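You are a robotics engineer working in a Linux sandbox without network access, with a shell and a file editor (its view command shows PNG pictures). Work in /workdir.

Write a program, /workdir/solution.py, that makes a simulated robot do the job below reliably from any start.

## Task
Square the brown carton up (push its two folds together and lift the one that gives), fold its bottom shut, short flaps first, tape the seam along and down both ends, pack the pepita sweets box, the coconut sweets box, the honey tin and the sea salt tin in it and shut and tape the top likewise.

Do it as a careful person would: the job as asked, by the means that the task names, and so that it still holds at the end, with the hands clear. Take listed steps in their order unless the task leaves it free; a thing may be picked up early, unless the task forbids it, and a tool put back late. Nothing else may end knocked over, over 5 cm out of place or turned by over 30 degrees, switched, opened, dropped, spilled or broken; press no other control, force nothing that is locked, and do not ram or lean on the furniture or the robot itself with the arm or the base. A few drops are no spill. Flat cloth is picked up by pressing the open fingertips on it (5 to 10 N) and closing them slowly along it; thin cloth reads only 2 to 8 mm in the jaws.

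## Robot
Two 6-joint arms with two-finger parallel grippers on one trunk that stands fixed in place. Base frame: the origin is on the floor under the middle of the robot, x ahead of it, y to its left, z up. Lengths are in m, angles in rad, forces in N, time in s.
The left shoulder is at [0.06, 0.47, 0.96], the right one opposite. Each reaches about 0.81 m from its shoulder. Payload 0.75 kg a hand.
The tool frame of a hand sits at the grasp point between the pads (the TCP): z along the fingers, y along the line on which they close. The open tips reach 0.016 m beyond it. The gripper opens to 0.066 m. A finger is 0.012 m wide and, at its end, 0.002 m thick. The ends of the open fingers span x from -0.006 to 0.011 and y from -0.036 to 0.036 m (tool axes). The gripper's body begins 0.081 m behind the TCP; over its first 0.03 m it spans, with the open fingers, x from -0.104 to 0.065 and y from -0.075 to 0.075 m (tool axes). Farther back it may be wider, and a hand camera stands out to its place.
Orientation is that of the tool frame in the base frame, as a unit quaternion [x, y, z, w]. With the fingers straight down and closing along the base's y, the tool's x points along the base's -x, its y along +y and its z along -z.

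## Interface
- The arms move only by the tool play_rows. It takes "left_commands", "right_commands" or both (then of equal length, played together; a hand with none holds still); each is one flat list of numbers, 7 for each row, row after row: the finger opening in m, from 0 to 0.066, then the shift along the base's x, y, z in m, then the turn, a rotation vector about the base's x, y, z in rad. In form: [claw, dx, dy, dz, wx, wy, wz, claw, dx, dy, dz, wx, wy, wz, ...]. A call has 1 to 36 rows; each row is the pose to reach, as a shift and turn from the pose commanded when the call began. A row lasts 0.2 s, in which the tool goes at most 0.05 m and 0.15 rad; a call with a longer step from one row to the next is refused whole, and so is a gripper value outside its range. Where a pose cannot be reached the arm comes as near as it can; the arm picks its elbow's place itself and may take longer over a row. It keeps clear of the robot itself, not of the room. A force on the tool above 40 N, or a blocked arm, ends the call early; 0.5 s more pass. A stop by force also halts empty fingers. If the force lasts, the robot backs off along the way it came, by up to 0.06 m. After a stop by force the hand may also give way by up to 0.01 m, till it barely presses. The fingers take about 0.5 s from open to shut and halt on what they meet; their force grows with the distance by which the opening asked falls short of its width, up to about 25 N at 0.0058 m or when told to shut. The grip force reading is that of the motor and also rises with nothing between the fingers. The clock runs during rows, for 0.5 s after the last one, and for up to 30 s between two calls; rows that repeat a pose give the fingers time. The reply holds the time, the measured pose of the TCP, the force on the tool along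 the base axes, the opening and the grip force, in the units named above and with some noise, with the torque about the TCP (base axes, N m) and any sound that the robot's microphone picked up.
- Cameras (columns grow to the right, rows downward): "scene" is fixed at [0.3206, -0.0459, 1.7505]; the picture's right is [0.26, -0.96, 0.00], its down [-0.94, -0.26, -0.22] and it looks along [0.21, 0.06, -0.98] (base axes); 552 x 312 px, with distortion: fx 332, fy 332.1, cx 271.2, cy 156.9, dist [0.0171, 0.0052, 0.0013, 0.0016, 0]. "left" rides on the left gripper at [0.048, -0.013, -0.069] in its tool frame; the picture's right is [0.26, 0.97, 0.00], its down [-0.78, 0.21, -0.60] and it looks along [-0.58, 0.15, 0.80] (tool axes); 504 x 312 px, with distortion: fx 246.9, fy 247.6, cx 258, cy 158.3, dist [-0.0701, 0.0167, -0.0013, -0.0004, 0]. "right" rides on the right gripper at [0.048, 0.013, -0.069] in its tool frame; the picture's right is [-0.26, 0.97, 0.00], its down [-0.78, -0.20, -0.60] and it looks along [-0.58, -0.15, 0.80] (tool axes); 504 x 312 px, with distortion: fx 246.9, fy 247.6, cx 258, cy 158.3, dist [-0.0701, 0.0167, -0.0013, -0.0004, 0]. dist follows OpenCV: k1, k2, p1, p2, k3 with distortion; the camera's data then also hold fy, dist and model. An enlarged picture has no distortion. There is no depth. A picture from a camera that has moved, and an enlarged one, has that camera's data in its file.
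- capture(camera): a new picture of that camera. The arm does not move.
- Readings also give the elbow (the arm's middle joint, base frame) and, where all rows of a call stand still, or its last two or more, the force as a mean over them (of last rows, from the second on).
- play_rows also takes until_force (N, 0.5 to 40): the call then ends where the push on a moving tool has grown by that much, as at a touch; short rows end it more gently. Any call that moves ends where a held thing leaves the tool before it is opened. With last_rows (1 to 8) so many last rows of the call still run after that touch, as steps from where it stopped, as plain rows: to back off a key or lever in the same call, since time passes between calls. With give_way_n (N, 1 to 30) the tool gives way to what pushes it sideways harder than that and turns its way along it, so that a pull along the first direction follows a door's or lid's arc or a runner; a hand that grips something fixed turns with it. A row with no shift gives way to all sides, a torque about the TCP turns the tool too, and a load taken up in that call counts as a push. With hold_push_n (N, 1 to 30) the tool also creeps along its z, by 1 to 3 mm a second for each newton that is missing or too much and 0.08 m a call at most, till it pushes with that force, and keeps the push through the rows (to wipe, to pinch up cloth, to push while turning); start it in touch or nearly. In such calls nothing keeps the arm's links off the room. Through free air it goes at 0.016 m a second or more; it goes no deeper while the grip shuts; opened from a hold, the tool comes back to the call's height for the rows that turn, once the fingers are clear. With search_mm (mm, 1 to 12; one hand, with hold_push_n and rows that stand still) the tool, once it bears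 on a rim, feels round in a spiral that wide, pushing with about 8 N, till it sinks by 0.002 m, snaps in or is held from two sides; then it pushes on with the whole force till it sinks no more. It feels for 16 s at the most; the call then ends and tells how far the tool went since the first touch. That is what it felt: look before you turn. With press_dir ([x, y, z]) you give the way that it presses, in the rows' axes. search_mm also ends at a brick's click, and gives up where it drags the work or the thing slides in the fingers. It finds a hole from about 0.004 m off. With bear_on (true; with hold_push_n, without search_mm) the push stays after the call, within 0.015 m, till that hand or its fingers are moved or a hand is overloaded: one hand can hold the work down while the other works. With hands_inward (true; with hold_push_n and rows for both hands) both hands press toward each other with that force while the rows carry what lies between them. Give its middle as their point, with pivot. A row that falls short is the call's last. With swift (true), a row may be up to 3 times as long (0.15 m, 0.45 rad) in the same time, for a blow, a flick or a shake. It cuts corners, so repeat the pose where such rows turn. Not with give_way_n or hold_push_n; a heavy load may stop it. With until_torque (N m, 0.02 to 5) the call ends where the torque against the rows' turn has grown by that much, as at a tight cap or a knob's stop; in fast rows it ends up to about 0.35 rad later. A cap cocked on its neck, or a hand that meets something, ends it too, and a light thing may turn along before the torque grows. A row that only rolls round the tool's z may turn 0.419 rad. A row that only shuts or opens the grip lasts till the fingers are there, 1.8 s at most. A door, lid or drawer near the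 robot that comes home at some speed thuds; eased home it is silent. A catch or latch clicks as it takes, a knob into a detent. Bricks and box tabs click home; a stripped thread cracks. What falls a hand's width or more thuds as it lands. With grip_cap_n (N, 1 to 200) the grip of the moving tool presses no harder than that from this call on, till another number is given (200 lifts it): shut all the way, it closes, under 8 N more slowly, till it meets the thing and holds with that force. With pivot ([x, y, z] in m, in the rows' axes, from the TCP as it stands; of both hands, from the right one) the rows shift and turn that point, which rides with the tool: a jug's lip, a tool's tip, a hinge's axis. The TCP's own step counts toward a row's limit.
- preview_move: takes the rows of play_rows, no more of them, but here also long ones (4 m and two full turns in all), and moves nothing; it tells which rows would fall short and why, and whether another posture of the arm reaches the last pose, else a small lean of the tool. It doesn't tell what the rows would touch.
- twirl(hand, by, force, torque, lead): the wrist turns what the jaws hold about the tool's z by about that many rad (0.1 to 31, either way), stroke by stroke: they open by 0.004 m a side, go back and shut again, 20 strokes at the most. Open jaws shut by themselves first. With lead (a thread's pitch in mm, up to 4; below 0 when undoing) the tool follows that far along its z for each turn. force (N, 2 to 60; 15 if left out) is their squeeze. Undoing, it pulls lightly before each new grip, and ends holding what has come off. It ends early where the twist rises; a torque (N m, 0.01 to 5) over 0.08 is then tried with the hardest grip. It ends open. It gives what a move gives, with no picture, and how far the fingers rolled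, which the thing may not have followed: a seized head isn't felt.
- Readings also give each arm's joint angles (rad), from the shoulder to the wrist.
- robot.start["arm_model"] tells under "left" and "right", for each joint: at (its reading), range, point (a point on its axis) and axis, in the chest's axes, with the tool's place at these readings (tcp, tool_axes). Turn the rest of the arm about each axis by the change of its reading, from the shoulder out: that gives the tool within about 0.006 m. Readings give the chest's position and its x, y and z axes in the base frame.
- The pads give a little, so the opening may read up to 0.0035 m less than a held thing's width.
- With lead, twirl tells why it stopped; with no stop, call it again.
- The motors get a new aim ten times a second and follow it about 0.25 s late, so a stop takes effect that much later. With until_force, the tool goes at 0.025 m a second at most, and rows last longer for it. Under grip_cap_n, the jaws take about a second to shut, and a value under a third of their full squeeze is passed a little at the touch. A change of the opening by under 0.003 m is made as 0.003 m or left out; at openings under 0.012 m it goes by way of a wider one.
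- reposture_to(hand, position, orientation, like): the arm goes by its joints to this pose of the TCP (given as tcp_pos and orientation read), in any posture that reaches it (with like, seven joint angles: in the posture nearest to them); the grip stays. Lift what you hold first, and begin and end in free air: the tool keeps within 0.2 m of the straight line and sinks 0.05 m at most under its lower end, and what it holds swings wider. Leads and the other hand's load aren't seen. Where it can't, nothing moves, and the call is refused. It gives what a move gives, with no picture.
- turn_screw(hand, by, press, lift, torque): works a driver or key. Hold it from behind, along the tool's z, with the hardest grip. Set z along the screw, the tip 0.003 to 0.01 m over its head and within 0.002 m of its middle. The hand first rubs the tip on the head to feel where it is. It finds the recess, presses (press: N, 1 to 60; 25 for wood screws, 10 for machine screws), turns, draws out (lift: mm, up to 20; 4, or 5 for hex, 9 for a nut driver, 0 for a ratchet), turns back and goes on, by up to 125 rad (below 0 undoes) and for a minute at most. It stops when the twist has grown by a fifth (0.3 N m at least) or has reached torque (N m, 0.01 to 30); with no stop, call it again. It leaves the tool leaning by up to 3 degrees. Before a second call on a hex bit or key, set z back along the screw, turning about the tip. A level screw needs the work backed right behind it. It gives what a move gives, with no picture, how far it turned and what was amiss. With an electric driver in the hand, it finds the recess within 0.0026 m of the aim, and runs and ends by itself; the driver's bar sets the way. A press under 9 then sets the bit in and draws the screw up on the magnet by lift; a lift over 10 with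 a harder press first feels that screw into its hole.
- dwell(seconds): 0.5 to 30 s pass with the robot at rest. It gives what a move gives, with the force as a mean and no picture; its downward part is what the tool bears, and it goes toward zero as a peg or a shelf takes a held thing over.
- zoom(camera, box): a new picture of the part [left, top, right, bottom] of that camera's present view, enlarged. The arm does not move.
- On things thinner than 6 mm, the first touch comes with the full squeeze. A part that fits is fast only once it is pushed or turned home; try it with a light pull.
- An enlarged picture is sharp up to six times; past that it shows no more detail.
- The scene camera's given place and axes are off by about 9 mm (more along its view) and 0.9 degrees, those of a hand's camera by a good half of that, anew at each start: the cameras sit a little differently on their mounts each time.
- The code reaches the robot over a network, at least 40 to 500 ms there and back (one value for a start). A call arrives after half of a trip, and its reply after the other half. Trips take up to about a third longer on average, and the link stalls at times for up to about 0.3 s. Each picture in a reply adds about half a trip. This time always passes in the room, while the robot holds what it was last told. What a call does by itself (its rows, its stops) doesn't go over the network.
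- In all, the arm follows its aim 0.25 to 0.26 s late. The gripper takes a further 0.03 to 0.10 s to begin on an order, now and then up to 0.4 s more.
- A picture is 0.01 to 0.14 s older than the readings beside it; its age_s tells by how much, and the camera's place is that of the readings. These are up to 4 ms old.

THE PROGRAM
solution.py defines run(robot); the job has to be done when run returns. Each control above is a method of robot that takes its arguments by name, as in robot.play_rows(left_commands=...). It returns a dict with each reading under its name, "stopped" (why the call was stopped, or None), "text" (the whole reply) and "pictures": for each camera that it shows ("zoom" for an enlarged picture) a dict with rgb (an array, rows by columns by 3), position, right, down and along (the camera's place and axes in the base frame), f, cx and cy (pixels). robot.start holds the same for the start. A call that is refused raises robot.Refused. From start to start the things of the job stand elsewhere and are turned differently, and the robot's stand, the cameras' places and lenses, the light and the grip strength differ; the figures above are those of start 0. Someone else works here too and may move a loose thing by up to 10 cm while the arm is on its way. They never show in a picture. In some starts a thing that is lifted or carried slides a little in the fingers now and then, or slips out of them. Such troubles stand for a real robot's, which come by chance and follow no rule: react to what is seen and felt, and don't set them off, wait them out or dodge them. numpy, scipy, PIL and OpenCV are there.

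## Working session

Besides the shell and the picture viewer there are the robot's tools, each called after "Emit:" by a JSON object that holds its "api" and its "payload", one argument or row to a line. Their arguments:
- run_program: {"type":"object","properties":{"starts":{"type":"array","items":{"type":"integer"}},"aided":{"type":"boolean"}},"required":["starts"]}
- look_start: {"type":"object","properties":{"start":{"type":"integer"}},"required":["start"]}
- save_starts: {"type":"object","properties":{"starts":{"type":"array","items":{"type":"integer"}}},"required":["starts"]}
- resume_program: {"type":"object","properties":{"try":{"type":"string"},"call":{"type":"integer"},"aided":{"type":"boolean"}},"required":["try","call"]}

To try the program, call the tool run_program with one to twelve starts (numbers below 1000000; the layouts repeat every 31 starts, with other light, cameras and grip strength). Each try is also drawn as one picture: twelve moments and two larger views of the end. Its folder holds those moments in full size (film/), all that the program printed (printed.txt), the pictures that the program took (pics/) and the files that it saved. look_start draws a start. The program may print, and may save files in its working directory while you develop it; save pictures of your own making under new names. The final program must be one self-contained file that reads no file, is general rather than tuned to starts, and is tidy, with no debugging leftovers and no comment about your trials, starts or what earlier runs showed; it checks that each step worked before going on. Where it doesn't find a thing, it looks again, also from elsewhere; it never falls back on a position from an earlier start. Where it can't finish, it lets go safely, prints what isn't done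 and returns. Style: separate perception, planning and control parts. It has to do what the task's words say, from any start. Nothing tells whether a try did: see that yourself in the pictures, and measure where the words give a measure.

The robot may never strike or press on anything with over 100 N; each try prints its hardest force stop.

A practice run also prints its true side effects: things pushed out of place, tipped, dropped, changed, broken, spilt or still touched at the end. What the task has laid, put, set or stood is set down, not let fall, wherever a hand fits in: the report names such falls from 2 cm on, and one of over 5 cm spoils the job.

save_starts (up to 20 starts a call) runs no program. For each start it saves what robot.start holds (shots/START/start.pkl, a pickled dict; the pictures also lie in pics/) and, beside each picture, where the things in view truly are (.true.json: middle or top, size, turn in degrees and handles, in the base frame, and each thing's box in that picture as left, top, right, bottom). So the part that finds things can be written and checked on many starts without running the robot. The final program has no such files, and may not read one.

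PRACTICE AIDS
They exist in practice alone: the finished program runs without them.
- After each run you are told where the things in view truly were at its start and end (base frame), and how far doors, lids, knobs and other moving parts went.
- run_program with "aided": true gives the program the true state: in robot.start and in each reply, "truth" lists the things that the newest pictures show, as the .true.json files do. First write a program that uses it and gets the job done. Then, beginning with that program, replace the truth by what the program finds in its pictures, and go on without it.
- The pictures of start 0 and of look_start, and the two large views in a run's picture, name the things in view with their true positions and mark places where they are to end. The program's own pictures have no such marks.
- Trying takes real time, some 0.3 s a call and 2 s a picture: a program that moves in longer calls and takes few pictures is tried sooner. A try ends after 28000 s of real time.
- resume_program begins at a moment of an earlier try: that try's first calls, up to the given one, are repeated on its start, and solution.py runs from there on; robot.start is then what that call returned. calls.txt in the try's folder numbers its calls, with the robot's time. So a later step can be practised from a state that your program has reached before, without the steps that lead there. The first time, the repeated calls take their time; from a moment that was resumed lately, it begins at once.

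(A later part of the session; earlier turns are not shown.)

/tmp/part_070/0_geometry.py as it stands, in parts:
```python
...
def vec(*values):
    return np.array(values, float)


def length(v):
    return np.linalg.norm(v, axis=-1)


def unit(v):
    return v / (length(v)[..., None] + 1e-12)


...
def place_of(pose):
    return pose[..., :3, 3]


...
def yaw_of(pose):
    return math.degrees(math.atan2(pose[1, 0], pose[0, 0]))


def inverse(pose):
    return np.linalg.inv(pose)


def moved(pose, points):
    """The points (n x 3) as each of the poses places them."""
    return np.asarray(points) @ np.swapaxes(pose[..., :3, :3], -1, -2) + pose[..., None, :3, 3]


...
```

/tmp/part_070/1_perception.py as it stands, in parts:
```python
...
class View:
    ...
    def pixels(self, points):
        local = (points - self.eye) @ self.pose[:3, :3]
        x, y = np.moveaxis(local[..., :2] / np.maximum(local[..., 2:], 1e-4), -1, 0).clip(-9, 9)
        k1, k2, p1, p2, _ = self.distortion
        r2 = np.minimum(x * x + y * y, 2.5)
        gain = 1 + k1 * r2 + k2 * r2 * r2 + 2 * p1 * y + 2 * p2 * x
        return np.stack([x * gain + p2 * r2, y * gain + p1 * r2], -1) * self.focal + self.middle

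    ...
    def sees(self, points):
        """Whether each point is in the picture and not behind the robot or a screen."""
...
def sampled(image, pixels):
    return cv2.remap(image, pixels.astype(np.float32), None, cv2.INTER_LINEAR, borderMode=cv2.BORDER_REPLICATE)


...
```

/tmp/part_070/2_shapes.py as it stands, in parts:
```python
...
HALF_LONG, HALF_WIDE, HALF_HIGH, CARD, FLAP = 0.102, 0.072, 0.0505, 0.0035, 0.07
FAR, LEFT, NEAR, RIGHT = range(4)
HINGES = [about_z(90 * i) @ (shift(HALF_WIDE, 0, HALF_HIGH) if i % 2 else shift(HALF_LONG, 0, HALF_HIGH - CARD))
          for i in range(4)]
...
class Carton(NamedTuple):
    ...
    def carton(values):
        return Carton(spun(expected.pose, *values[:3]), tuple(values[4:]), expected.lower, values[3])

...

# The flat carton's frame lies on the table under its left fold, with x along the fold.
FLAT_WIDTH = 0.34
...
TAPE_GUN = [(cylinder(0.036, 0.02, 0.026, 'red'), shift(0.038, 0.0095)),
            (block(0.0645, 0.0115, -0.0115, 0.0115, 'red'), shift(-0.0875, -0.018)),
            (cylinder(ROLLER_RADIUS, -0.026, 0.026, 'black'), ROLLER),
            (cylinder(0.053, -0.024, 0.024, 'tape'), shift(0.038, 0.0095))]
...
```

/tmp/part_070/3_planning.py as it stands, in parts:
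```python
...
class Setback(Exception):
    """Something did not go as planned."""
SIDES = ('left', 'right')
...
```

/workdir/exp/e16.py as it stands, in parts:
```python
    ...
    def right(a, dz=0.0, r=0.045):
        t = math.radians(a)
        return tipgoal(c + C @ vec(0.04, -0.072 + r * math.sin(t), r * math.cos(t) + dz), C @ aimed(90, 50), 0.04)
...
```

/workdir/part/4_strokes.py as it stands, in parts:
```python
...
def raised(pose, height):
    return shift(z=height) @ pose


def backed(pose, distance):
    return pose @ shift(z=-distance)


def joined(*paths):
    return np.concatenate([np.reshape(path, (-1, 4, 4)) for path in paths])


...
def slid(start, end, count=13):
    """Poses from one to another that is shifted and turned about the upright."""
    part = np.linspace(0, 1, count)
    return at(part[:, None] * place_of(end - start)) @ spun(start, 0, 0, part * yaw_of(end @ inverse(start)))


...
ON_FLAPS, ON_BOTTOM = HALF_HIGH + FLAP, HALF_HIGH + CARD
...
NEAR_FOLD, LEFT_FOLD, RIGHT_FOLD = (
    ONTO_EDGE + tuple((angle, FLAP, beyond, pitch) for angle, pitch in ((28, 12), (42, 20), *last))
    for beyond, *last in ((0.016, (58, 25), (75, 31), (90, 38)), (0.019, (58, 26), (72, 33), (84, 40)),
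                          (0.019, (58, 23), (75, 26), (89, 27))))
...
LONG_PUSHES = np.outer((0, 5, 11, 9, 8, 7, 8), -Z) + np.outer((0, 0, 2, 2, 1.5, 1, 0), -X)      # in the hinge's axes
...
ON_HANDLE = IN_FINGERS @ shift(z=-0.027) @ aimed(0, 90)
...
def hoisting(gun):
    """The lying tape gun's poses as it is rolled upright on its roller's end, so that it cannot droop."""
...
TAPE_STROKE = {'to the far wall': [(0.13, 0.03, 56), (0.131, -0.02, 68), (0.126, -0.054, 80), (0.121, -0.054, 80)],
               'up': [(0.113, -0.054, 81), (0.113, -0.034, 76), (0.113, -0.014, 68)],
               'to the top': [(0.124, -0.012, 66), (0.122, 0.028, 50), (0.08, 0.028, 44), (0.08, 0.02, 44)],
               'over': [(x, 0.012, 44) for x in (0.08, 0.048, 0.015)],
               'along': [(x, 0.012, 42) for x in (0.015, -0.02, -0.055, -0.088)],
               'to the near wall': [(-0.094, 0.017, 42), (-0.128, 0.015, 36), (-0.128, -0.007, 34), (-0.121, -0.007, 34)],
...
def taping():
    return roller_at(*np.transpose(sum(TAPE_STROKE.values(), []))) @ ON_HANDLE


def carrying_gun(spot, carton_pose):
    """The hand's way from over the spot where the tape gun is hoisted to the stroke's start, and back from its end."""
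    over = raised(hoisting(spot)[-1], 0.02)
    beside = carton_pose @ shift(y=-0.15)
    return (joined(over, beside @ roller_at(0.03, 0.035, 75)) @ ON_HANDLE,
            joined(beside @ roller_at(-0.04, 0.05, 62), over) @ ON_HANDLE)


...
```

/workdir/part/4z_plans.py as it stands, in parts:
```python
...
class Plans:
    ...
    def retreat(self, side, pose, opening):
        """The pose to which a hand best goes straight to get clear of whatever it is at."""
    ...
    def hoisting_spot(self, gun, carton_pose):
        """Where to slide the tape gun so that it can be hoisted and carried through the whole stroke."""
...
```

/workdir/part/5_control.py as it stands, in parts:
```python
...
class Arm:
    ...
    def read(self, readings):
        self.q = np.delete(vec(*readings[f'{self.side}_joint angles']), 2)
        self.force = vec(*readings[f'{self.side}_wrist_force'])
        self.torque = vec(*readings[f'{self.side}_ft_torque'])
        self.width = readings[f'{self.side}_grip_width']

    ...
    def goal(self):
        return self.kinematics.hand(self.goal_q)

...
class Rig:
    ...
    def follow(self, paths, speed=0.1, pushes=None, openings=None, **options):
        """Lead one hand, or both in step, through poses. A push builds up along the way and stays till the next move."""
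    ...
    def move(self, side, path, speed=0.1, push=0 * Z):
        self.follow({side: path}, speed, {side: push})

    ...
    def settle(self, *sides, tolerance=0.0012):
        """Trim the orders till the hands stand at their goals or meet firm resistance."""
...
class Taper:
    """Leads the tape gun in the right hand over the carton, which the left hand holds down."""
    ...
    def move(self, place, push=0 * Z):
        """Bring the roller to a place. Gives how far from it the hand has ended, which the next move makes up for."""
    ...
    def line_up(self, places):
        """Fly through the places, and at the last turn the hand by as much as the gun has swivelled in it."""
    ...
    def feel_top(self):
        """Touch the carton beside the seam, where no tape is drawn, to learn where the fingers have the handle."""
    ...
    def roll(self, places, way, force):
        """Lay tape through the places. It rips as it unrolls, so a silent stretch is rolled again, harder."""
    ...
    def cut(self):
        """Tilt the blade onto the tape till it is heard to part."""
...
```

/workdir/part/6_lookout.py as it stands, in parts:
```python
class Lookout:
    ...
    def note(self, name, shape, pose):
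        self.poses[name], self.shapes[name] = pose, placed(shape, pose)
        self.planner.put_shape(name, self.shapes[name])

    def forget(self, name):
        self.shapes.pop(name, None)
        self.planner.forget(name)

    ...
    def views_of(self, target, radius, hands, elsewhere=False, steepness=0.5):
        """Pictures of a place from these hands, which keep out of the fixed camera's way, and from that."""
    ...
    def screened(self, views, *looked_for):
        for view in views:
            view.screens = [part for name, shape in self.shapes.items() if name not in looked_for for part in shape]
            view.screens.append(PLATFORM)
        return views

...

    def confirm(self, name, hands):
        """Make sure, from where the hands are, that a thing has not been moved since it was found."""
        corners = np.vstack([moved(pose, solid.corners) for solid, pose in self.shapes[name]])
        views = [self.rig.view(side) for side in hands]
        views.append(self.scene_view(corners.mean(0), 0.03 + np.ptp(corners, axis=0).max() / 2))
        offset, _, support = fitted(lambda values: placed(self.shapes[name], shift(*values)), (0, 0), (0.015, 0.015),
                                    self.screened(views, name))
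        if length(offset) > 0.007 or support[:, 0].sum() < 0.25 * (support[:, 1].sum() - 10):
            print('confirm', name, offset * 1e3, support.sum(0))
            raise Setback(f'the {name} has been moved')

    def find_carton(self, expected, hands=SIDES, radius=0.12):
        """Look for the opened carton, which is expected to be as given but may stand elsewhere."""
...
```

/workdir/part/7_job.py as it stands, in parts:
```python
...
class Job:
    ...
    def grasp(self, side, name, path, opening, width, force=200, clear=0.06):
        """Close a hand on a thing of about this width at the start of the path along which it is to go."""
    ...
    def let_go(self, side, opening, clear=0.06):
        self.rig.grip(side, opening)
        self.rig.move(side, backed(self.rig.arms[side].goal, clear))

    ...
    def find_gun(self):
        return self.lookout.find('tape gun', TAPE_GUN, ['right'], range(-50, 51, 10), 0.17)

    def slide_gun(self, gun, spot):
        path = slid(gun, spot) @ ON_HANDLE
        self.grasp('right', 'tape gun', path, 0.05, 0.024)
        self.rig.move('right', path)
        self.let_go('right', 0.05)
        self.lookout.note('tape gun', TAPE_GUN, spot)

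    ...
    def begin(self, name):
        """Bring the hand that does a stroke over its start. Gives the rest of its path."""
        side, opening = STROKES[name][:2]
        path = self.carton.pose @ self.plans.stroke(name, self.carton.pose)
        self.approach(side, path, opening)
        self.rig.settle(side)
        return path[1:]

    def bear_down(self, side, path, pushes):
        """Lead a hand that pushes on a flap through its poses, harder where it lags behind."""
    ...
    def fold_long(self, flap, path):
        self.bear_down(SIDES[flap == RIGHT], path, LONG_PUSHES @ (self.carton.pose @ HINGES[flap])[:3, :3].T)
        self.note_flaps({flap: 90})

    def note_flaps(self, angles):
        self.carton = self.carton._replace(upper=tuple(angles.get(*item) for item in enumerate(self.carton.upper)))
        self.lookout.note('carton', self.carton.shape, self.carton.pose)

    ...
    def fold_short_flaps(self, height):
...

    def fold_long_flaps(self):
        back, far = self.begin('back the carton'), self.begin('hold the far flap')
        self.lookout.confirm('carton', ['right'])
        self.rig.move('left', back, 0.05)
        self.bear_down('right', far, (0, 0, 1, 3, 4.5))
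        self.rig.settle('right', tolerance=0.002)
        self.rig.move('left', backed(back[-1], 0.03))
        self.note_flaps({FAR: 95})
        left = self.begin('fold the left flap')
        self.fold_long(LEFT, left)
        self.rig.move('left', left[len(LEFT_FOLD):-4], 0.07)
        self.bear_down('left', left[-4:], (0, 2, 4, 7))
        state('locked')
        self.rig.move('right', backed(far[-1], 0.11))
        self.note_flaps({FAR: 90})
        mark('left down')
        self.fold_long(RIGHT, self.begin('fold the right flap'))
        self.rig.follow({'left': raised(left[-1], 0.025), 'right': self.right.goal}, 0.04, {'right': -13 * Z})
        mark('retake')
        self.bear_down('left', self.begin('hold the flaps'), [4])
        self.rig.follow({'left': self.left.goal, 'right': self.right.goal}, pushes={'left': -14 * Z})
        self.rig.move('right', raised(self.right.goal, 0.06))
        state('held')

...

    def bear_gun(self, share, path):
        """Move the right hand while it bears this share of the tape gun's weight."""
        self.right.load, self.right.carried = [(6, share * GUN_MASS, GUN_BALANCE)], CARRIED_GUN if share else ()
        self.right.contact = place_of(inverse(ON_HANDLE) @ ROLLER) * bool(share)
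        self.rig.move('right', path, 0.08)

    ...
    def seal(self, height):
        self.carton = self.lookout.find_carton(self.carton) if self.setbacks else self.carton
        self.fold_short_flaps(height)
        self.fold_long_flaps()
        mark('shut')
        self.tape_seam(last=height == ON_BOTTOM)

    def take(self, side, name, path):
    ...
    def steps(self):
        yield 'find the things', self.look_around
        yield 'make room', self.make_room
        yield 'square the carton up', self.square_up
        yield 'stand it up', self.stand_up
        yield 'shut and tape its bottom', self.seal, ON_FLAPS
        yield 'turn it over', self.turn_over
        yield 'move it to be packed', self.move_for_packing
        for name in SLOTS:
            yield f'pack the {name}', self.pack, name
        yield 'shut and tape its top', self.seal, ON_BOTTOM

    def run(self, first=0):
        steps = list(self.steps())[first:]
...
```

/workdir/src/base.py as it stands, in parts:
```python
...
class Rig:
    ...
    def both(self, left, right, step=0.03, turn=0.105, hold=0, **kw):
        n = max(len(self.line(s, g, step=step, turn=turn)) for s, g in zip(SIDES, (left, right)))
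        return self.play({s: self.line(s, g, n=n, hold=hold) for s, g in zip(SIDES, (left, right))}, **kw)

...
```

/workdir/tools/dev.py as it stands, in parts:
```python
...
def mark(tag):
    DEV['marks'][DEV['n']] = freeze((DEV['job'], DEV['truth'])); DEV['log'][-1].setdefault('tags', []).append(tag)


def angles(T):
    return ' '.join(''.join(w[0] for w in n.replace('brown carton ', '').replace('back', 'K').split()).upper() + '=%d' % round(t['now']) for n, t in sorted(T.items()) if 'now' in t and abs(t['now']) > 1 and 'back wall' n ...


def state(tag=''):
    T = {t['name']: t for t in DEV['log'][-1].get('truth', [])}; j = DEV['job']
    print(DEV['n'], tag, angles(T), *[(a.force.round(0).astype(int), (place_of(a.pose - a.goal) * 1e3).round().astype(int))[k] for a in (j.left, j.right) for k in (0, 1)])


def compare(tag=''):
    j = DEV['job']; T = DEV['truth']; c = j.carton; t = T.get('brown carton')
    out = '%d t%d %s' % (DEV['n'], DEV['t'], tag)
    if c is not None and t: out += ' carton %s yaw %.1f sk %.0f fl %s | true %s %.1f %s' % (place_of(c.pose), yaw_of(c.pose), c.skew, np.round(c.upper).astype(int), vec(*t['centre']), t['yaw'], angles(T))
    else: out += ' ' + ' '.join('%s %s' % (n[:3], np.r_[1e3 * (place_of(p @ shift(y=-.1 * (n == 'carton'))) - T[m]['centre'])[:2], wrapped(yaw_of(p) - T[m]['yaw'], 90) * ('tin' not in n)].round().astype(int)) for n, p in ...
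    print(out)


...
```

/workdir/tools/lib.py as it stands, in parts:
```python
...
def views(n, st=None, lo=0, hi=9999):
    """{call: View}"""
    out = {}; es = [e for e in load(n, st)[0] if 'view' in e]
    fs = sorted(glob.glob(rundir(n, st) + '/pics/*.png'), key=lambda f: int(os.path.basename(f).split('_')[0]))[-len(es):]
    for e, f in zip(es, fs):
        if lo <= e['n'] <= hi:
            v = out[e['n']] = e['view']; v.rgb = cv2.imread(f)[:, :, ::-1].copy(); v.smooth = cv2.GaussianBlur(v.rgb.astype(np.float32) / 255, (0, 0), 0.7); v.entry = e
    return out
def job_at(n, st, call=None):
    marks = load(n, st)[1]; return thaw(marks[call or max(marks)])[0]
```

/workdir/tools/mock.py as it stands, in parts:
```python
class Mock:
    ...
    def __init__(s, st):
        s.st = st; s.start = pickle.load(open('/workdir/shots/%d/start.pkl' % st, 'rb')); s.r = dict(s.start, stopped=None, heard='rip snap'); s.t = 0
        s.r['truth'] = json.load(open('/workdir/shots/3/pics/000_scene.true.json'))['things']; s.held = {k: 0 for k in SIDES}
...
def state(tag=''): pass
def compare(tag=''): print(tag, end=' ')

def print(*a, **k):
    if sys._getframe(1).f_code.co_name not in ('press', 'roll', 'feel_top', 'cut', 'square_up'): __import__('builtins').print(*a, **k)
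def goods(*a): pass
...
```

```bash
cd /workdir; python3 - <<'E'
p='/workdir/part/4_strokes.py'; s=open(p).read()
s=s.replace("(58, 25), (75, 31), (90, 38)","(58, 23), (73, 26), (86, 31)")
open(p,'w').write(s)
p='/workdir/part/2_shapes.py'; s=open(p).read()
s=s.replace('''# The flat carton's frame''','''def bare_spots(carton, views):
    """At how many of the spots along the upper seam and down its ends the card is seen to bear no tape."""
    spots = [(vec(x, 0, HALF_HIGH + 0.002), Z) for x in np.linspace(-0.088, 0.088, 17)]
    spots += [(vec(end * (HALF_LONG + 0.002), 0, HALF_HIGH - down), end * X) for end in (1, -1) for down in (0.02, 0.03)]
    bare = 0
    for spot, outward in spots:
        points = moved(carton.pose @ carton.shear, spot + np.outer((-0.04, -0.011, 0.011, 0.04), Y))
        contrasts = []
        for view in views:
            if view.sees(points).all() and unit(view.eye - points[1]) @ carton.pose[:3, :3] @ outward > 0.25:
                red, _, blue = np.log(sampled(view.smooth, view.pixels(points[None]))[0] + 0.02).T
                contrasts.append(np.abs((red - blue)[1:3] - (red - blue)[::3]).min())
        bare += bool(contrasts) and max(contrasts) < 0.15
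    return bare


# The flat carton's frame''')
open(p,'w').write(s)
p='/workdir/part/6_lookout.py'; s=open(p).read()
s=s.replace('''    def confirm(self''','''    def sees_tape(self, carton):
        bare = bare_spots(carton, self.screened(self.views_of(place_of(carton.pose), 0.14, SIDES), 'carton'))
        print('bare', bare, end=' ')
        return not bare

    def confirm(self''')
open(p,'w').write(s)
p='/workdir/part/7_job.py'; s=open(p).read()
a=s.index("    def fold_long_flaps"); b=s.index("    def bear_gun")
s=s[:a]+'''    def hold_far_flap(self):
        back, far = self.begin('back the carton'), self.begin('hold the far flap')
        self.lookout.confirm('carton', ['right'])
        self.rig.move('left', back, 0.05)
        self.bear_down('right', far, (0, 0, 1, 3, 4.5))
        self.rig.settle('right', tolerance=0.002)
        self.rig.move('left', backed(back[-1], 0.03))
        self.note_flaps({FAR: 95})

    def fold_long_flaps(self):
        """Fold the left flap onto the far one while that is held down, then the right flap, which then holds both."""
        far_is_free = self.carton.upper[RIGHT] < 25
        if far_is_free:
            self.hold_far_flap()
        left = self.begin('fold the left flap')
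        if self.carton.upper[LEFT] < 33:
            self.fold_long(LEFT, left)
            self.rig.move('left', left[len(LEFT_FOLD):-5], 0.07)
        self.bear_down('left', left[-5:], (0, 0, 2, 4, 7))
        self.note_flaps({FAR: 90, LEFT: 90})
        state('locked')
        if far_is_free:
            self.rig.move('right', backed(self.right.goal, 0.11))
        self.fold_long(RIGHT, self.begin('fold the right flap'))
        self.rig.follow({'left': raised(left[-1], 0.025), 'right': self.right.goal}, 0.04, {'right': -13 * Z})

    def hold_flaps(self):
        self.bear_down('left', self.begin('hold the flaps'), [4])
        self.rig.follow({'left': self.left.goal, 'right': self.right.goal}, pushes={'left': -14 * Z})
        self.rig.move('right', self.plans.retreat('right', self.right.goal, 0) if self.right.opening else
                      raised(self.right.goal, 0.06))
        state('held')
        self.carton = self.lookout.find_carton(self.carton, ['right'], 0.03)

    def tape_seam(self):
        """Take up the tape gun, lay a strip and put the gun down, the last also after a setback."""
        pose, gun = self.carton.pose, self.find_gun()
        spot = self.plans.hoisting_spot(gun, pose)
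        sliding, rising = slid(gun, spot) @ ON_HANDLE, hoisting(spot) @ ON_HANDLE
        there, back = carrying_gun(spot, pose)
        self.grasp('right', 'tape gun', joined(sliding, rising, there, pose @ taping(), back), 0.05, 0.024)
        self.lookout.forget('tape gun')
        self.rig.move('right', sliding)
        self.bear_gun(0.4, rising[:11])
        self.bear_gun(1, joined(rising[11:], there))
        mark('hoisted')
        try:
            unbroken = self.lay_tape()
        except Slip:
            raise
        except Setback:
            unbroken = False
            self.bear_gun(1, raised(self.right.goal, max(back[0, 2, 3] - self.right.goal[2, 3], 0.01)))
        self.rig.move('left', raised(self.left.goal, 0.06))
        self.bear_gun(1, joined(back, rising[:10:-1]))
        self.bear_gun(0.4, rising[10:0:-1])
        self.bear_gun(0, rising[0])
        self.rig.move('right', sliding[::-1])
        self.let_go('right', 0.05)
        self.lookout.note('tape gun', TAPE_GUN, gun)
        self.carton = self.lookout.find_carton(self.carton)
        if not (self.lookout.sees_tape(self.carton) and unbroken):
            raise Setback('the tape has gaps')

    def lay_tape(self):
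        taper = Taper(self.lookout, self.carton.pose)
        taper.feel_top()
        taper.line_up(TAPE_STROKE['to the far wall'])
        taper.roll(TAPE_STROKE['up'], -X, 5.2)
        taper.line_up(TAPE_STROKE['to the top'])
        taper.roll(TAPE_STROKE['over'], -Z, 8.5)
        self.rig.move('left', raised(self.left.goal, 0.04))
        self.rig.move('left', self.begin('hold the carton'), 0.05)
        taper.roll(TAPE_STROKE['along'], -Z, 8.5)
        taper.line_up(TAPE_STROKE['to the near wall'])
        taper.roll(TAPE_STROKE['down'], X, 5.2)
        taper.cut()
        return taper.unbroken

    def put_gun_back(self):
        for _ in range(3):
            gun = self.find_gun()
            if length(place_of(gun - self.gun_home)) < 0.015 and abs(yaw_of(gun @ inverse(self.gun_home))) < 8:
                return
            self.slide_gun(gun, self.gun_home)
        raise Setback('the tape gun is not in its place')

'''+s[b:]
s=s.replace('''        self.fold_short_flaps(height)
        self.fold_long_flaps()
        mark('shut')
        self.tape_seam(last=height == ON_BOTTOM)
''','''        if max(self.carton.upper[LEFT::2]) < 25:
            self.fold_short_flaps(height)
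        if min(self.carton.upper[LEFT::2]) < 76:
            self.fold_long_flaps()
        self.hold_flaps()
        mark('shut')
        self.tape_seam()
''').replace('''self.seal, ON_BOTTOM
''','''self.seal, ON_BOTTOM
        yield 'put the tape gun back', self.put_gun_back
''')
s=s.replace('''        self.bear_down(SIDES[flap == RIGHT], path, LONG_PUSHES @ (self.carton.pose @ HINGES[flap])[:3, :3].T)
''','''        borne = np.array(RIGHT_FOLD)[:, :1] > self.carton.upper[flap] - 15 * (self.carton.upper[flap] < 15)
        self.bear_down(SIDES[flap == RIGHT], path, borne * LONG_PUSHES @ (self.carton.pose @ HINGES[flap])[:3, :3].T)
''')
open(p,'w').write(s)
p='/workdir/tools/mock.py'; s=open(p).read()
s=s.replace("heard='rip snap'","heard='rip'").replace("'feel_top',","'feel_top', 'line_up', 'sees_tape',")+"Lookout.swivel = lambda *a: 0.\ndef bare_spots(*a): return 0\n"
s=s.replace("def compare(tag=''): print(tag, end=' ')","def compare(tag=''): print(tag[0], end='')")
open(p,'w').write(s)
p='/workdir/tools/dev.py'; s=open(p).read()
s=s.replace("abs(t['now']) > 1 and","abs(t['now']) > 2.5 and abs(t['now'] - 90) > .9 and")
open(p,'w').write(s)
E
cat > /tmp/v.py <<'E'
exec(open('/workdir/tools/lib.py').read())
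for r,ks in ((74,(-2,-1)),(72,(-3,-2,-1))):
    V=list(views(r,9).values()); print(bare_spots(job_at(r,9).carton,[V[k] for k in ks]))
E
python3 /tmp/v.py; cat > tools/dryall <<'E'
#!/bin/bash
cd /workdir; tools/mk; (tools/dry 0 1 2 3 4 5 6 7 8 9 > /tmp/d1 2>&1 &  tools/dry 10 11 12 13 14 15 16 17 18 19 > /tmp/d2 2>&1; wait); cat /tmp/d1 /tmp/d2 | grep -v '^$' | grep -E '^--|Error' | sed 's/The carton is packed and taped shut./ OK/' | cut -c1-170
E
chmod +x tools/dryall; time tools/dryall
```

```text
0
16
-- 0 fmssccnstmmppppmccnsp OK
-- 1 fmssccnstmmpp509 SETBACK no room or reach to hand the coconut sweets box over attempt:1842>pack:2210>hand_over:2198>handing_over>easiest
-- 2 fmssccnstmmppppmccnsp OK
-- 3 fmssccnstmmppppmccnsp OK
-- 4 fmssccnstmmppppmccnsp OK
-- 5 fmssccnstmmppppmccnsp OK
-- 6 fmssccnstmmppppmccnsp OK
-- 7 fmssccnstmmppppmccnsp OK
-- 8 fmssccnstmmppppmccnsp OK
-- 9 fmssccnstmmppppmccnsp OK
-- 10 fmssccnstmmppppmccnsp OK
-- 11 fmssccnstmmppppmccnsp OK
-- 12 fmssccnstmmppppmccnsp OK
-- 13 fmssccnstmmppppmccnsp OK
-- 14 fmssccnstmmpp505 SETBACK no room or reach to hand the coconut sweets box over attempt:1842>pack:2210>hand_over:2198>handing_over>easiest
-- 15 fmssccnstmmppppmccnsp OK
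-- 16 fmssccnstmmppppmccnsp OK
-- 17 fmssccnstmmppppmccnsp OK
-- 18 fmssccnstmmppppmccnsp OK
-- 19 fms141 SETBACK no free way for the right arm attempt:1842>stand_up:1973>grasp:1869>approach:1865>go>route
real	2m59.851s
user	5m25.110s
sys	0m3.332s
```

```bash
cd /workdir; cat >> tools/dev.py <<'E'
if __name__ != 'sol':
    def print(*a, **k):
        with open('out.txt', 'a') as f: __import__('builtins').print(*a, **k, file=f)
        if a and str(a[0]).startswith(('Not done', 'The carton')): __import__('builtins').print(str(a[0])[:50])
E
tools/mk
```

```text
(no output)
```

Emit:
{"api": "run_program", "payload": {
  "starts": [0,3,4,7,12,18],
  "aided": true
}}

```text
start 0: the simulator could not run this start; take another

start 3: the program ran to its end; ended at 811 s after 601 calls; force stops 0; side effects: pc carton back bottom is still touched; picture: runs/075_start3/film.png
truly, at the start (base frame, m): brown carton middle [0.478, -0.071, 0.732], turned -83.0 degrees; pepita sweets box middle [0.519, 0.236, 0.753], turned 77.0 degrees; brown carton inside top [0.434, -0.077, 0.803], turned -83.0 degrees; coconut sweets box middle [0.63, 0.325, 0.758], turned 85.0 degrees; honey tin middle [0.614, 0.221, 0.759], turned 81.0 degrees; sea salt tin middle [0.535, 0.339, 0.759], turned 81.0 degrees; brown carton front bottom flap middle [0.392, -0.082, 0.732], turned to 0.0 degrees (shut 90.0, open 0.0); brown carton back bottom flap middle [0.409, -0.221, 0.741], turned to 0.0 degrees (shut 90.0, open 0.0); brown carton left bottom flap middle [0.392, -0.052, 0.738], turned to 0.0 degrees (shut 90.0, open 0.0); brown carton back wall middle [0.495, -0.21, 0.741], turned to 178.0 degrees (shut 90.0, open 0.0); brown carton left wall middle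 [0.474, -0.041, 0.738], turned to 2.0 degrees (shut 90.0, open 0.0); brown carton left top flap middle [0.556, -0.031, 0.738], turned to 0.0 degrees (shut 90.0, open 0.0); brown carton front top flap middle [0.564, -0.061, 0.732], turned to 0.0 degrees (shut 90.0, open 0.0); brown carton back top flap middle [0.581, -0.2, 0.741], turned to 0.0 degrees (shut 90.0, open 0.0); parts board middle [0.574, 0.278, 0.734], turned 81.0 degrees; red tape gun middle [0.572, -0.459, 0.759], turned 6.0 degrees
truly, at the end (base frame, m): brown carton middle [0.437, 0.532, 1.145], turned 157.0 degrees; pepita sweets box middle [0.519, 0.236, 0.753], turned 77.0 degrees; brown carton inside top [0.407, 0.463, 1.108], turned 157.0 degrees; coconut sweets box middle [0.63, 0.325, 0.758], turned 85.0 degrees; honey tin middle [0.614, 0.221, 0.759], turned 81.0 degrees; sea salt tin middle [0.535, 0.339, 0.759], turned 81.0 degrees; brown carton right bottom flap middle [0.342, 0.488, 1.108], turned to 91.2 degrees (shut 90.0, open 0.0); brown carton back bottom flap middle [0.391, 0.443, 1.081], turned to 89.3 degrees (shut 90.0, open 0.0); brown carton front bottom flap middle [0.412, 0.475, 1.142], turned to 89.5 degrees (shut 90.0, open 0.0); brown carton right wall middle [0.324, 0.539, 1.086], turned to 87.2 degrees (shut 90.0, open 0.0); brown carton back wall middle [0.4, 0.466, 1.023], turned to 92.8 degrees (shut 90.0, open 0.0); brown carton left bottom flap middle [0.464, 0.437, 1.11], turned to 89.7 degrees (shut 90.0, open 0.0); brown carton right top flap middle [0.351, 0.604, 1.042], turned to 0.0 degrees (shut 90.0, open 0.0); brown carton left wall middle [0.512, 0.459, 1.083], turned to 87.2 degrees (shut 90.0, open 0.0); brown carton back top flap middle [0.428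, 0.534, 0.978], turned to -0.4 degrees (shut 90.0, open 0.0); brown carton front top flap middle [0.464, 0.6, 1.099], turned to 1.2 degrees (shut 90.0, open 0.0)
truly, parts that move: brown carton front bottom flap turns from 90 (shut) to 0 (open) degrees: 0 at the start, -2.3 to 90.5 on the way, 89.5 at the end; brown carton back bottom flap turns from 90 (shut) to 0 (open) degrees: 0 at the start, -0.3 to 90.4 on the way, 89.3 at the end; brown carton left bottom flap turns from 90 (shut) to 0 (open) degrees: 0 at the start, -0.2 to 97.5 on the way, 89.7 at the end; brown carton back wall turns from 90 (shut) to 0 (open) degrees: 178 at the start, 45 to 178 on the way, 92.8 at the end; brown carton left wall turns from 90 (shut) to 0 (open) degrees: 2 at the start, 2 to 135 on the way, 87.2 at the end; brown carton left top flap turns from 90 (shut) to 0 (open) degrees: 0 at the start, 0 to 0 on the way, -0 at the end; brown carton front top flap turns from 90 (shut) to 0 (open) degrees: 0 at the start, -0.2 to 2.9 on the way, 1.2 at the end; brown carton back top flap turns from 90 (shut) to 0 (open) degrees: 0 at the start, -1.5 to 2.6 on the way, -0.4 at the end
Not done: shut and tape its bottom; turn it over;

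start 4: the simulator could not run this start; take another

start 7: the program ran to its end; ended at 1448 s after 979 calls; force stops 0; side effects: none; picture: runs/075_start7/film.png
truly, at the start (base frame, m): brown carton middle [0.332, -0.118, 0.732], turned -92.0 degrees; pepita sweets box middle [0.399, 0.127, 0.753], turned 62.0 degrees; brown carton inside top [0.287, -0.117, 0.803], turned -92.0 degrees; coconut sweets box middle [0.53, 0.183, 0.758], turned 70.0 degrees; honey tin middle [0.486, 0.087, 0.759], turned 66.0 degrees; sea salt tin middle [0.442, 0.223, 0.759], turned 66.0 degrees; brown carton left wall middle [0.333, -0.088, 0.738], turned to 2.0 degrees (shut 90.0, open 0.0); brown carton left bottom flap middle [0.25, -0.085, 0.738], turned to 0.0 degrees (shut 90.0, open 0.0); brown carton front bottom flap middle [0.245, -0.115, 0.732], turned to 0.0 degrees (shut 90.0, open 0.0); brown carton back wall middle [0.326, -0.258, 0.741], turned to 178.0 degrees (shut 90.0, open 0.0); brown carton left top flap middle [0.415, -0.092, 0.738], turned to 0.0 degrees (shut 90.0, open 0.0); brown carton front top flap middle [0.418, -0.122, 0.732], turned to 0.0 degrees (shut 90.0, open 0.0); brown carton back bottom flap middle [0.24, -0.255, 0.741], turned to 0.0 degrees (shut 90.0, open 0.0); brown carton back top flap middle [0.413, -0.262, 0.741], turned to 0.0 degrees (shut 90.0, open 0.0); parts board middle [0.463, 0.153, 0.734], turned 66.0 degrees
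truly, at the end (base frame, m): brown carton middle [0.477, -0.023, 0.782], turned -7.0 degrees; red tape gun middle [0.429, -0.563, 0.759], turned 8.0 degrees; brown carton back top flap middle [0.47, -0.131, 0.833], turned to 90.2 degrees (shut 90.0, open 0.0)
truly, parts that move: brown carton left wall turns from 90 (shut) to 0 (open) degrees: 2 at the start, 2 to 135 on the way, 87.3 at the end; brown carton left bottom flap turns from 90 (shut) to 0 (open) degrees: 0 at the start, -0.2 to 99.8 on the way, 89.7 at the end; brown carton front bottom flap turns from 90 (shut) to 0 (open) degrees: 0 at the start, -0.6 to 90.6 on the way, 90 at the end; brown carton back wall turns from 90 (shut) to 0 (open) degrees: 178 at the start, 45 to 178 on the way, 92.7 at the end; brown carton left top flap turns from 90 (shut) to 0 (open) degrees: 0 at the start, 0 to 149.6 on the way, 90 at the end; brown carton front top flap turns from 90 (shut) to 0 (open) degrees: 0 at the start, -0.6 to 90.3 on the way, 90.3 at the end; brown carton back bottom flap turns from 90 (shut) to 0 (open) degrees: 0 at the start, 0 to 90.4 on the way, 90 at the end; brown carton back top flap turns from 90 (shut) to 0 (open) degrees: 0 at the start, -5.5 to 90.3 on the way, 90.2 at the end
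The carton is packed and taped shut.

start 12: the program ran to its end; ended at 1443 s after 969 calls; force stops 0; side effects: none; picture: runs/075_start12/film.png
truly, at the start (base frame, m): brown carton middle [0.48, -0.094, 0.732], turned -69.0 degrees; pepita sweets box middle [0.614, 0.282, 0.753], turned -115.0 degrees; brown carton inside top [0.438, -0.111, 0.803], turned -69.0 degrees; coconut sweets box middle [0.486, 0.219, 0.758], turned -107.0 degrees; honey tin middle [0.524, 0.317, 0.759], turned -111.0 degrees; sea salt tin middle [0.576, 0.184, 0.759], turned -111.0 degrees; brown carton left bottom flap middle [0.392, -0.097, 0.738], turned to 0.0 degrees (shut 90.0, open 0.0); brown carton front bottom flap middle [0.399, -0.126, 0.732], turned to 0.0 degrees (shut 90.0, open 0.0); brown carton left wall middle [0.469, -0.066, 0.738], turned to 2.0 degrees (shut 90.0, open 0.0); brown carton left top flap middle [0.545, -0.036, 0.738], turned to 0.0 degrees (shut 90.0, open 0.0); brown carton back bottom flap middle [0.45, -0.256, 0.741], turned to 0.0 degrees (shut 90.0, open 0.0); brown carton front top flap middle [0.56, -0.063, 0.732], turned to 0.0 degrees (shut 90.0, open 0.0); brown carton back wall middle [0.531, -0.225, 0.741], turned to 178.0 degrees (shut 90.0, open 0.0); parts board middle [0.551, 0.253, 0.734], turned -111.0 degrees; brown carton back top flap middle [0.611, -0.193, 0.741], turned to 0.0 degrees (shut 90.0, open 0.0)
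truly, at the end (base frame, m): brown carton middle [0.497, -0.029, 0.782], turned -11.0 degrees; red tape gun middle [0.537, -0.515, 0.759], turned 0.0 degrees; brown carton back top flap middle [0.481, -0.136, 0.833], turned to 90.2 degrees (shut 90.0, open 0.0)
truly, parts that move: brown carton left bottom flap turns from 90 (shut) to 0 (open) degrees: 0 at the start, -0.2 to 96.9 on the way, 89.7 at the end; brown carton front bottom flap turns from 90 (shut) to 0 (open) degrees: 0 at the start, 0 to 90.4 on the way, 90 at the end; brown carton left wall turns from 90 (shut) to 0 (open) degrees: 2 at the start, 2 to 135 on the way, 87.7 at the end; brown carton left top flap turns from 90 (shut) to 0 (open) degrees: 0 at the start, 0 to 149.6 on the way, 89.9 at the end; brown carton back bottom flap turns from 90 (shut) to 0 (open) degrees: 0 at the start, 0 to 90.4 on the way, 90 at the end; brown carton front top flap turns from 90 (shut) to 0 (open) degrees: 0 at the start, -0.9 to 90.3 on the way, 90 at the end; brown carton back wall turns from 90 (shut) to 0 (open) degrees: 178 at the start, 45 to 178 on the way, 92.3 at the end; brown carton back top flap turns from 90 (shut) to 0 (open) degrees: 0 at the start, -3.9 to 90.4 on the way, 90.2 at the end
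The carton is packed and taped shut.

start 18: the program ran to its end; ended at 1996 s after 1361 calls; force stops 0; side effects: none; picture: runs/075_start18/film.png
truly, at the start (base frame, m): brown carton middle [0.355, -0.24, 0.732], turned -83.0 degrees; pepita sweets box middle [0.383, 0.02, 0.753], turned 141.0 degrees; brown carton inside top [0.311, -0.246, 0.803], turned -83.0 degrees; coconut sweets box middle [0.352, 0.158, 0.758], turned 149.0 degrees; honey tin middle [0.438, 0.098, 0.759], turned 145.0 degrees; sea salt tin middle [0.297, 0.08, 0.759], turned 145.0 degrees; parts board middle [0.369, 0.087, 0.734], turned 145.0 degrees; brown carton left wall middle [0.351, -0.21, 0.738], turned to 2.0 degrees (shut 90.0, open 0.0); brown carton left bottom flap middle [0.269, -0.221, 0.738], turned to 0.0 degrees (shut 90.0, open 0.0); brown carton left top flap middle [0.433, -0.2, 0.738], turned to 0.0 degrees (shut 90.0, open 0.0); brown carton front bottom flap middle [0.269, -0.251, 0.732], turned to 0.0 degrees (shut 90.0, open 0.0); brown carton front top flap middle [0.44, -0.229, 0.732], turned to 0.0 degrees (shut 90.0, open 0.0); brown carton back wall middle [0.373, -0.379, 0.741], turned to 178.0 degrees (shut 90.0, open 0.0); brown carton back bottom flap middle [0.287, -0.39, 0.741], turned to 0.0 degrees (shut 90.0, open 0.0); brown carton back top flap middle [0.458, -0.368, 0.741], turned to 0.0 degrees (shut 90.0, open 0.0); carton leaflet middle [0.708, -0.204, 0.863], turned -82.0 degrees
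truly, at the end (base frame, m): brown carton middle [0.381, -0.172, 0.782], turned -68.0 degrees; coconut sweets box middle [0.334, -0.194, 0.753], turned 27.0 degrees; honey tin middle [0.3, -0.264, 0.758], turned 29.0 degrees; sea salt tin middle [0.369, -0.246, 0.758], turned 124.0 degrees; brown carton right top flap middle [0.339, -0.264, 0.83], turned to 88.6 degrees (shut 90.0, open 0.0); brown carton back top flap middle [0.277, -0.222, 0.855], turned to 52.7 degrees (shut 90.0, open 0.0); brown carton right wall middle [0.354, -0.297, 0.782], turned to 87.3 degrees (shut 90.0, open 0.0); brown carton front top flap middle [0.354, -0.183, 0.854], turned to 53.2 degrees (shut 90.0, open 0.0); brown carton back wall middle [0.25, -0.233, 0.782], turned to 92.6 degrees (shut 90.0, open 0.0); brown carton right bottom flap middle [0.339, -0.264, 0.735], turned to 89.7 degrees (shut 90.0, open 0.0); brown carton left top flap middle [0.292, -0.141, 0.829], turned to 89.5 degrees (shut 90.0, open 0.0)
truly, parts that move: brown carton left wall turns from 90 (shut) to 0 (open) degrees: 2 at the start, 2 to 135 on the way, 87.3 at the end; brown carton left bottom flap turns from 90 (shut) to 0 (open) degrees: 0 at the start, 0 to 98 on the way, 89.7 at the end; brown carton left top flap turns from 90 (shut) to 0 (open) degrees: 0 at the start, 0 to 148 on the way, 89.5 at the end; brown carton front bottom flap turns from 90 (shut) to 0 (open) degrees: 0 at the start, -1.8 to 90.4 on the way, 90 at the end; brown carton front top flap turns from 90 (shut) to 0 (open) degrees: 0 at the start, -0.6 to 90.4 on the way, 53.2 at the end; brown carton back wall turns from 90 (shut) to 0 (open) degrees: 178 at the start, 45 to 178 on the way, 92.6 at the end; brown carton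 back bottom flap turns from 90 (shut) to 0 (open) degrees: 0 at the start, -0.7 to 90.4 on the way, 90 at the end; brown carton back top flap turns from 90 (shut) to 0 (open) degrees: 0 at the start, -5.8 to 90.4 on the way, 52.7 at the end
Not done: shut and tape its top; put the tape gun
```

```bash
cd /workdir; cp -r part /tmp/part_075; for s in 3 7 12 18; do echo "== $s"; grep -E "SETBACK|sw|bare|confirm" runs/075_start$s/out.txt | grep -v nip_near | sed 's/attempt:[0-9]*>//; s/; the commanded pose is now the measured one//; s/ carton \[.*//' | cut -c1-330; done
```

```text
== 3
sw1 felt 2.1 sw1 5.2/2 5.1/3r 5.3/4r | sw-2 8.9/1 9.2/2 sw-4 9.8/1 9.5/3 9.6/3 [13 -5  2] sw-2 9.8/2Sr 10.4/5rr | 8.6/7 8.6/7 sw-2 9.3/3 10.2/4 9.5/4S sw-2 9.7/2 9.8/3 0.3/16 [  0   0 -12] sw-3 10.2/3 0.1/16 [ -1   0 -13] | sw-3 0.2/-16 [14  0  1] -7.3/-16 [15  0  0] sw-2 0.1/-16 [15 -1  0] -6.9/-16 [16  0  0] | -17.1/-16 [12 -1
493 SETBACK the carton is not as it should be seal:2192>tape_seam:2109>find_carton
518 SETBACK the carton is not as it should be seal:2185>find_carton
543 SETBACK the carton is not as it should be seal:2185>find_carton
568 SETBACK the carton is not as it should be seal:2185>find_carton
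593 SETBACK the carton is not as it should be seal:2185>find_carton
Not done: shut and tape its bottom; turn it over; move it to be packed; pack the honey tin; pack the sea salt tin; pack the coconut sweets box; pack the pepita sweets box; shut and tape its top; put the tape gun back
== 7
sw-1 felt 1.3 sw-1 5.6/1 5.1/1r 5.6/1r | sw-1 9.6/2r 8.6/3r 9.3/4r | 9.3/4 8.3/4r 8.3/4r 8.2/4r | sw-2 7.4/-5r 5.9/-6r | 5.6/-6r 5.4/-7S off 
bare 0 405 t630 shut and tap
sw-0 felt -1.0 sw-2 5.7/2rSr 5.3/2r 5.7/2r | sw1 9.6/2r 8.5/5rr 8.4/5r | 10.6/6 9.5/6r 8.5/6r 8.8/6r | sw-1 5.5/-2r 5.6/-3 sw-8 5.8/-2 7.1/-4r | 5.4/-5r 5.8/-6S off 
bare 0 954 t1409 shut and tap
== 12
sw-0 felt 1.1 sw1 6.1/0 6.1/1r 6.7/2r | sw1 11.5/1r 8.3/2r 8.5/3r | 8.3/4 8.8/4r 9.1/4r 8.4/4r | sw1 5.2/-2r 5.6/-3r | 5.0/-3r 5.1/-5S off 
bare 0 406 t614 shut and tap
sw-2 felt 1.9 sw0 5.6/0r 6.0/1Sr 6.4/2r | sw0 9.4/1r 10.2/4rr 8.7/4r | 8.3/4 8.4/4r 8.2/4r 9.0/4r | sw-0 5.1/-1r 5.4/-1r | 5.0/-1r 4.9/-2SrS off 
bare 0 945 t1401 shut and tap
== 18
sw0 felt 5.0 sw0 4.9/3 5.1/7 sw7 5.6/11 5.5/13rr 5.9/14r | sw0 9.4/1 8.4/1 sw0 9.2/1 8.9/1 9.0/2 [ 7 -4  3] sw0 10.0/1 10.2/2 [ 8 -4  2] | 10.0/4 9.7/4S sw0 9.7/0 9.4/2 10.2/3 sw4 9.9/3r 9.8/4r 10.7/4r | sw2 5.4/-2r 5.4/-3r | 5.3/-3 5.0/-5 4.7/-6 off snap
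bare 6 435 SETBACK the tape has gaps seal:2192>tape_seam:2111
465 SETBACK the carton is not as it should be seal:2190>hold_flaps:2081>find_carton
sw-2 felt 1.4 sw-2 5.4/6r 5.3/7r 5.9/8r | sw-0 9.7/1r 8.5/3r 9.0/3r | 9.4/4 8.5/4r 9.0/4r 8.4/4r | sw-0 5.1/-5r 5.4/-6rr | 5.7/-7 4.7/-9S off 
bare 0 603 t859 shut and tap
981 SETBACK left hand out of reach, approached as far as the arm can seal:2189>fold_long_flaps:2062>hold_far_flap:2050>begin:1984>approach:1865>go>travel
996 SETBACK left hand out of reach, approached as far as the arm can seal:2189>fold_long_flaps:2062>hold_far_flap:2050>begin:1984>approach:1865>go>travel
1012 SETBACK left hand out of reach, approached as far as the arm can seal:2189>fold_long_flaps:2062>hold_far_flap:2050>begin:1984>approach:1865>go>travel
sw0 felt 2.3 sw0 5.1/7 5.2/9 sw10 5.5/11r 5.7/13Sr 6.0/15r | sw0 8.9/1 8.3/2 sw0 8.9/2 2.6/16 7.3/16 [25 -7 -6] sw0 5.1/16 6.1/16 [24 -6 -7] | 0.8/16 [23 -4 -9] 6.8/16 [43 -9 -2] sw0 6.7/16 [27 -4 -9] 4.9/16 [39 -9 -3] 11.8/16 [ 62 -15  -2] sw0 4.3/16 [ 37  -8 -11] 10.6/16 [ 60 -16  -5] 13.9/16 [ 79 -20  -4] sw0 10.1/5 [29 -5  1
bare 16 1326 SETBACK the tape has gaps seal:2192>tape_seam:2111
1353 SETBACK no room or reach to take up the tape gun seal:2192>tape_seam:2086>hoisting_spot>easiest
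```

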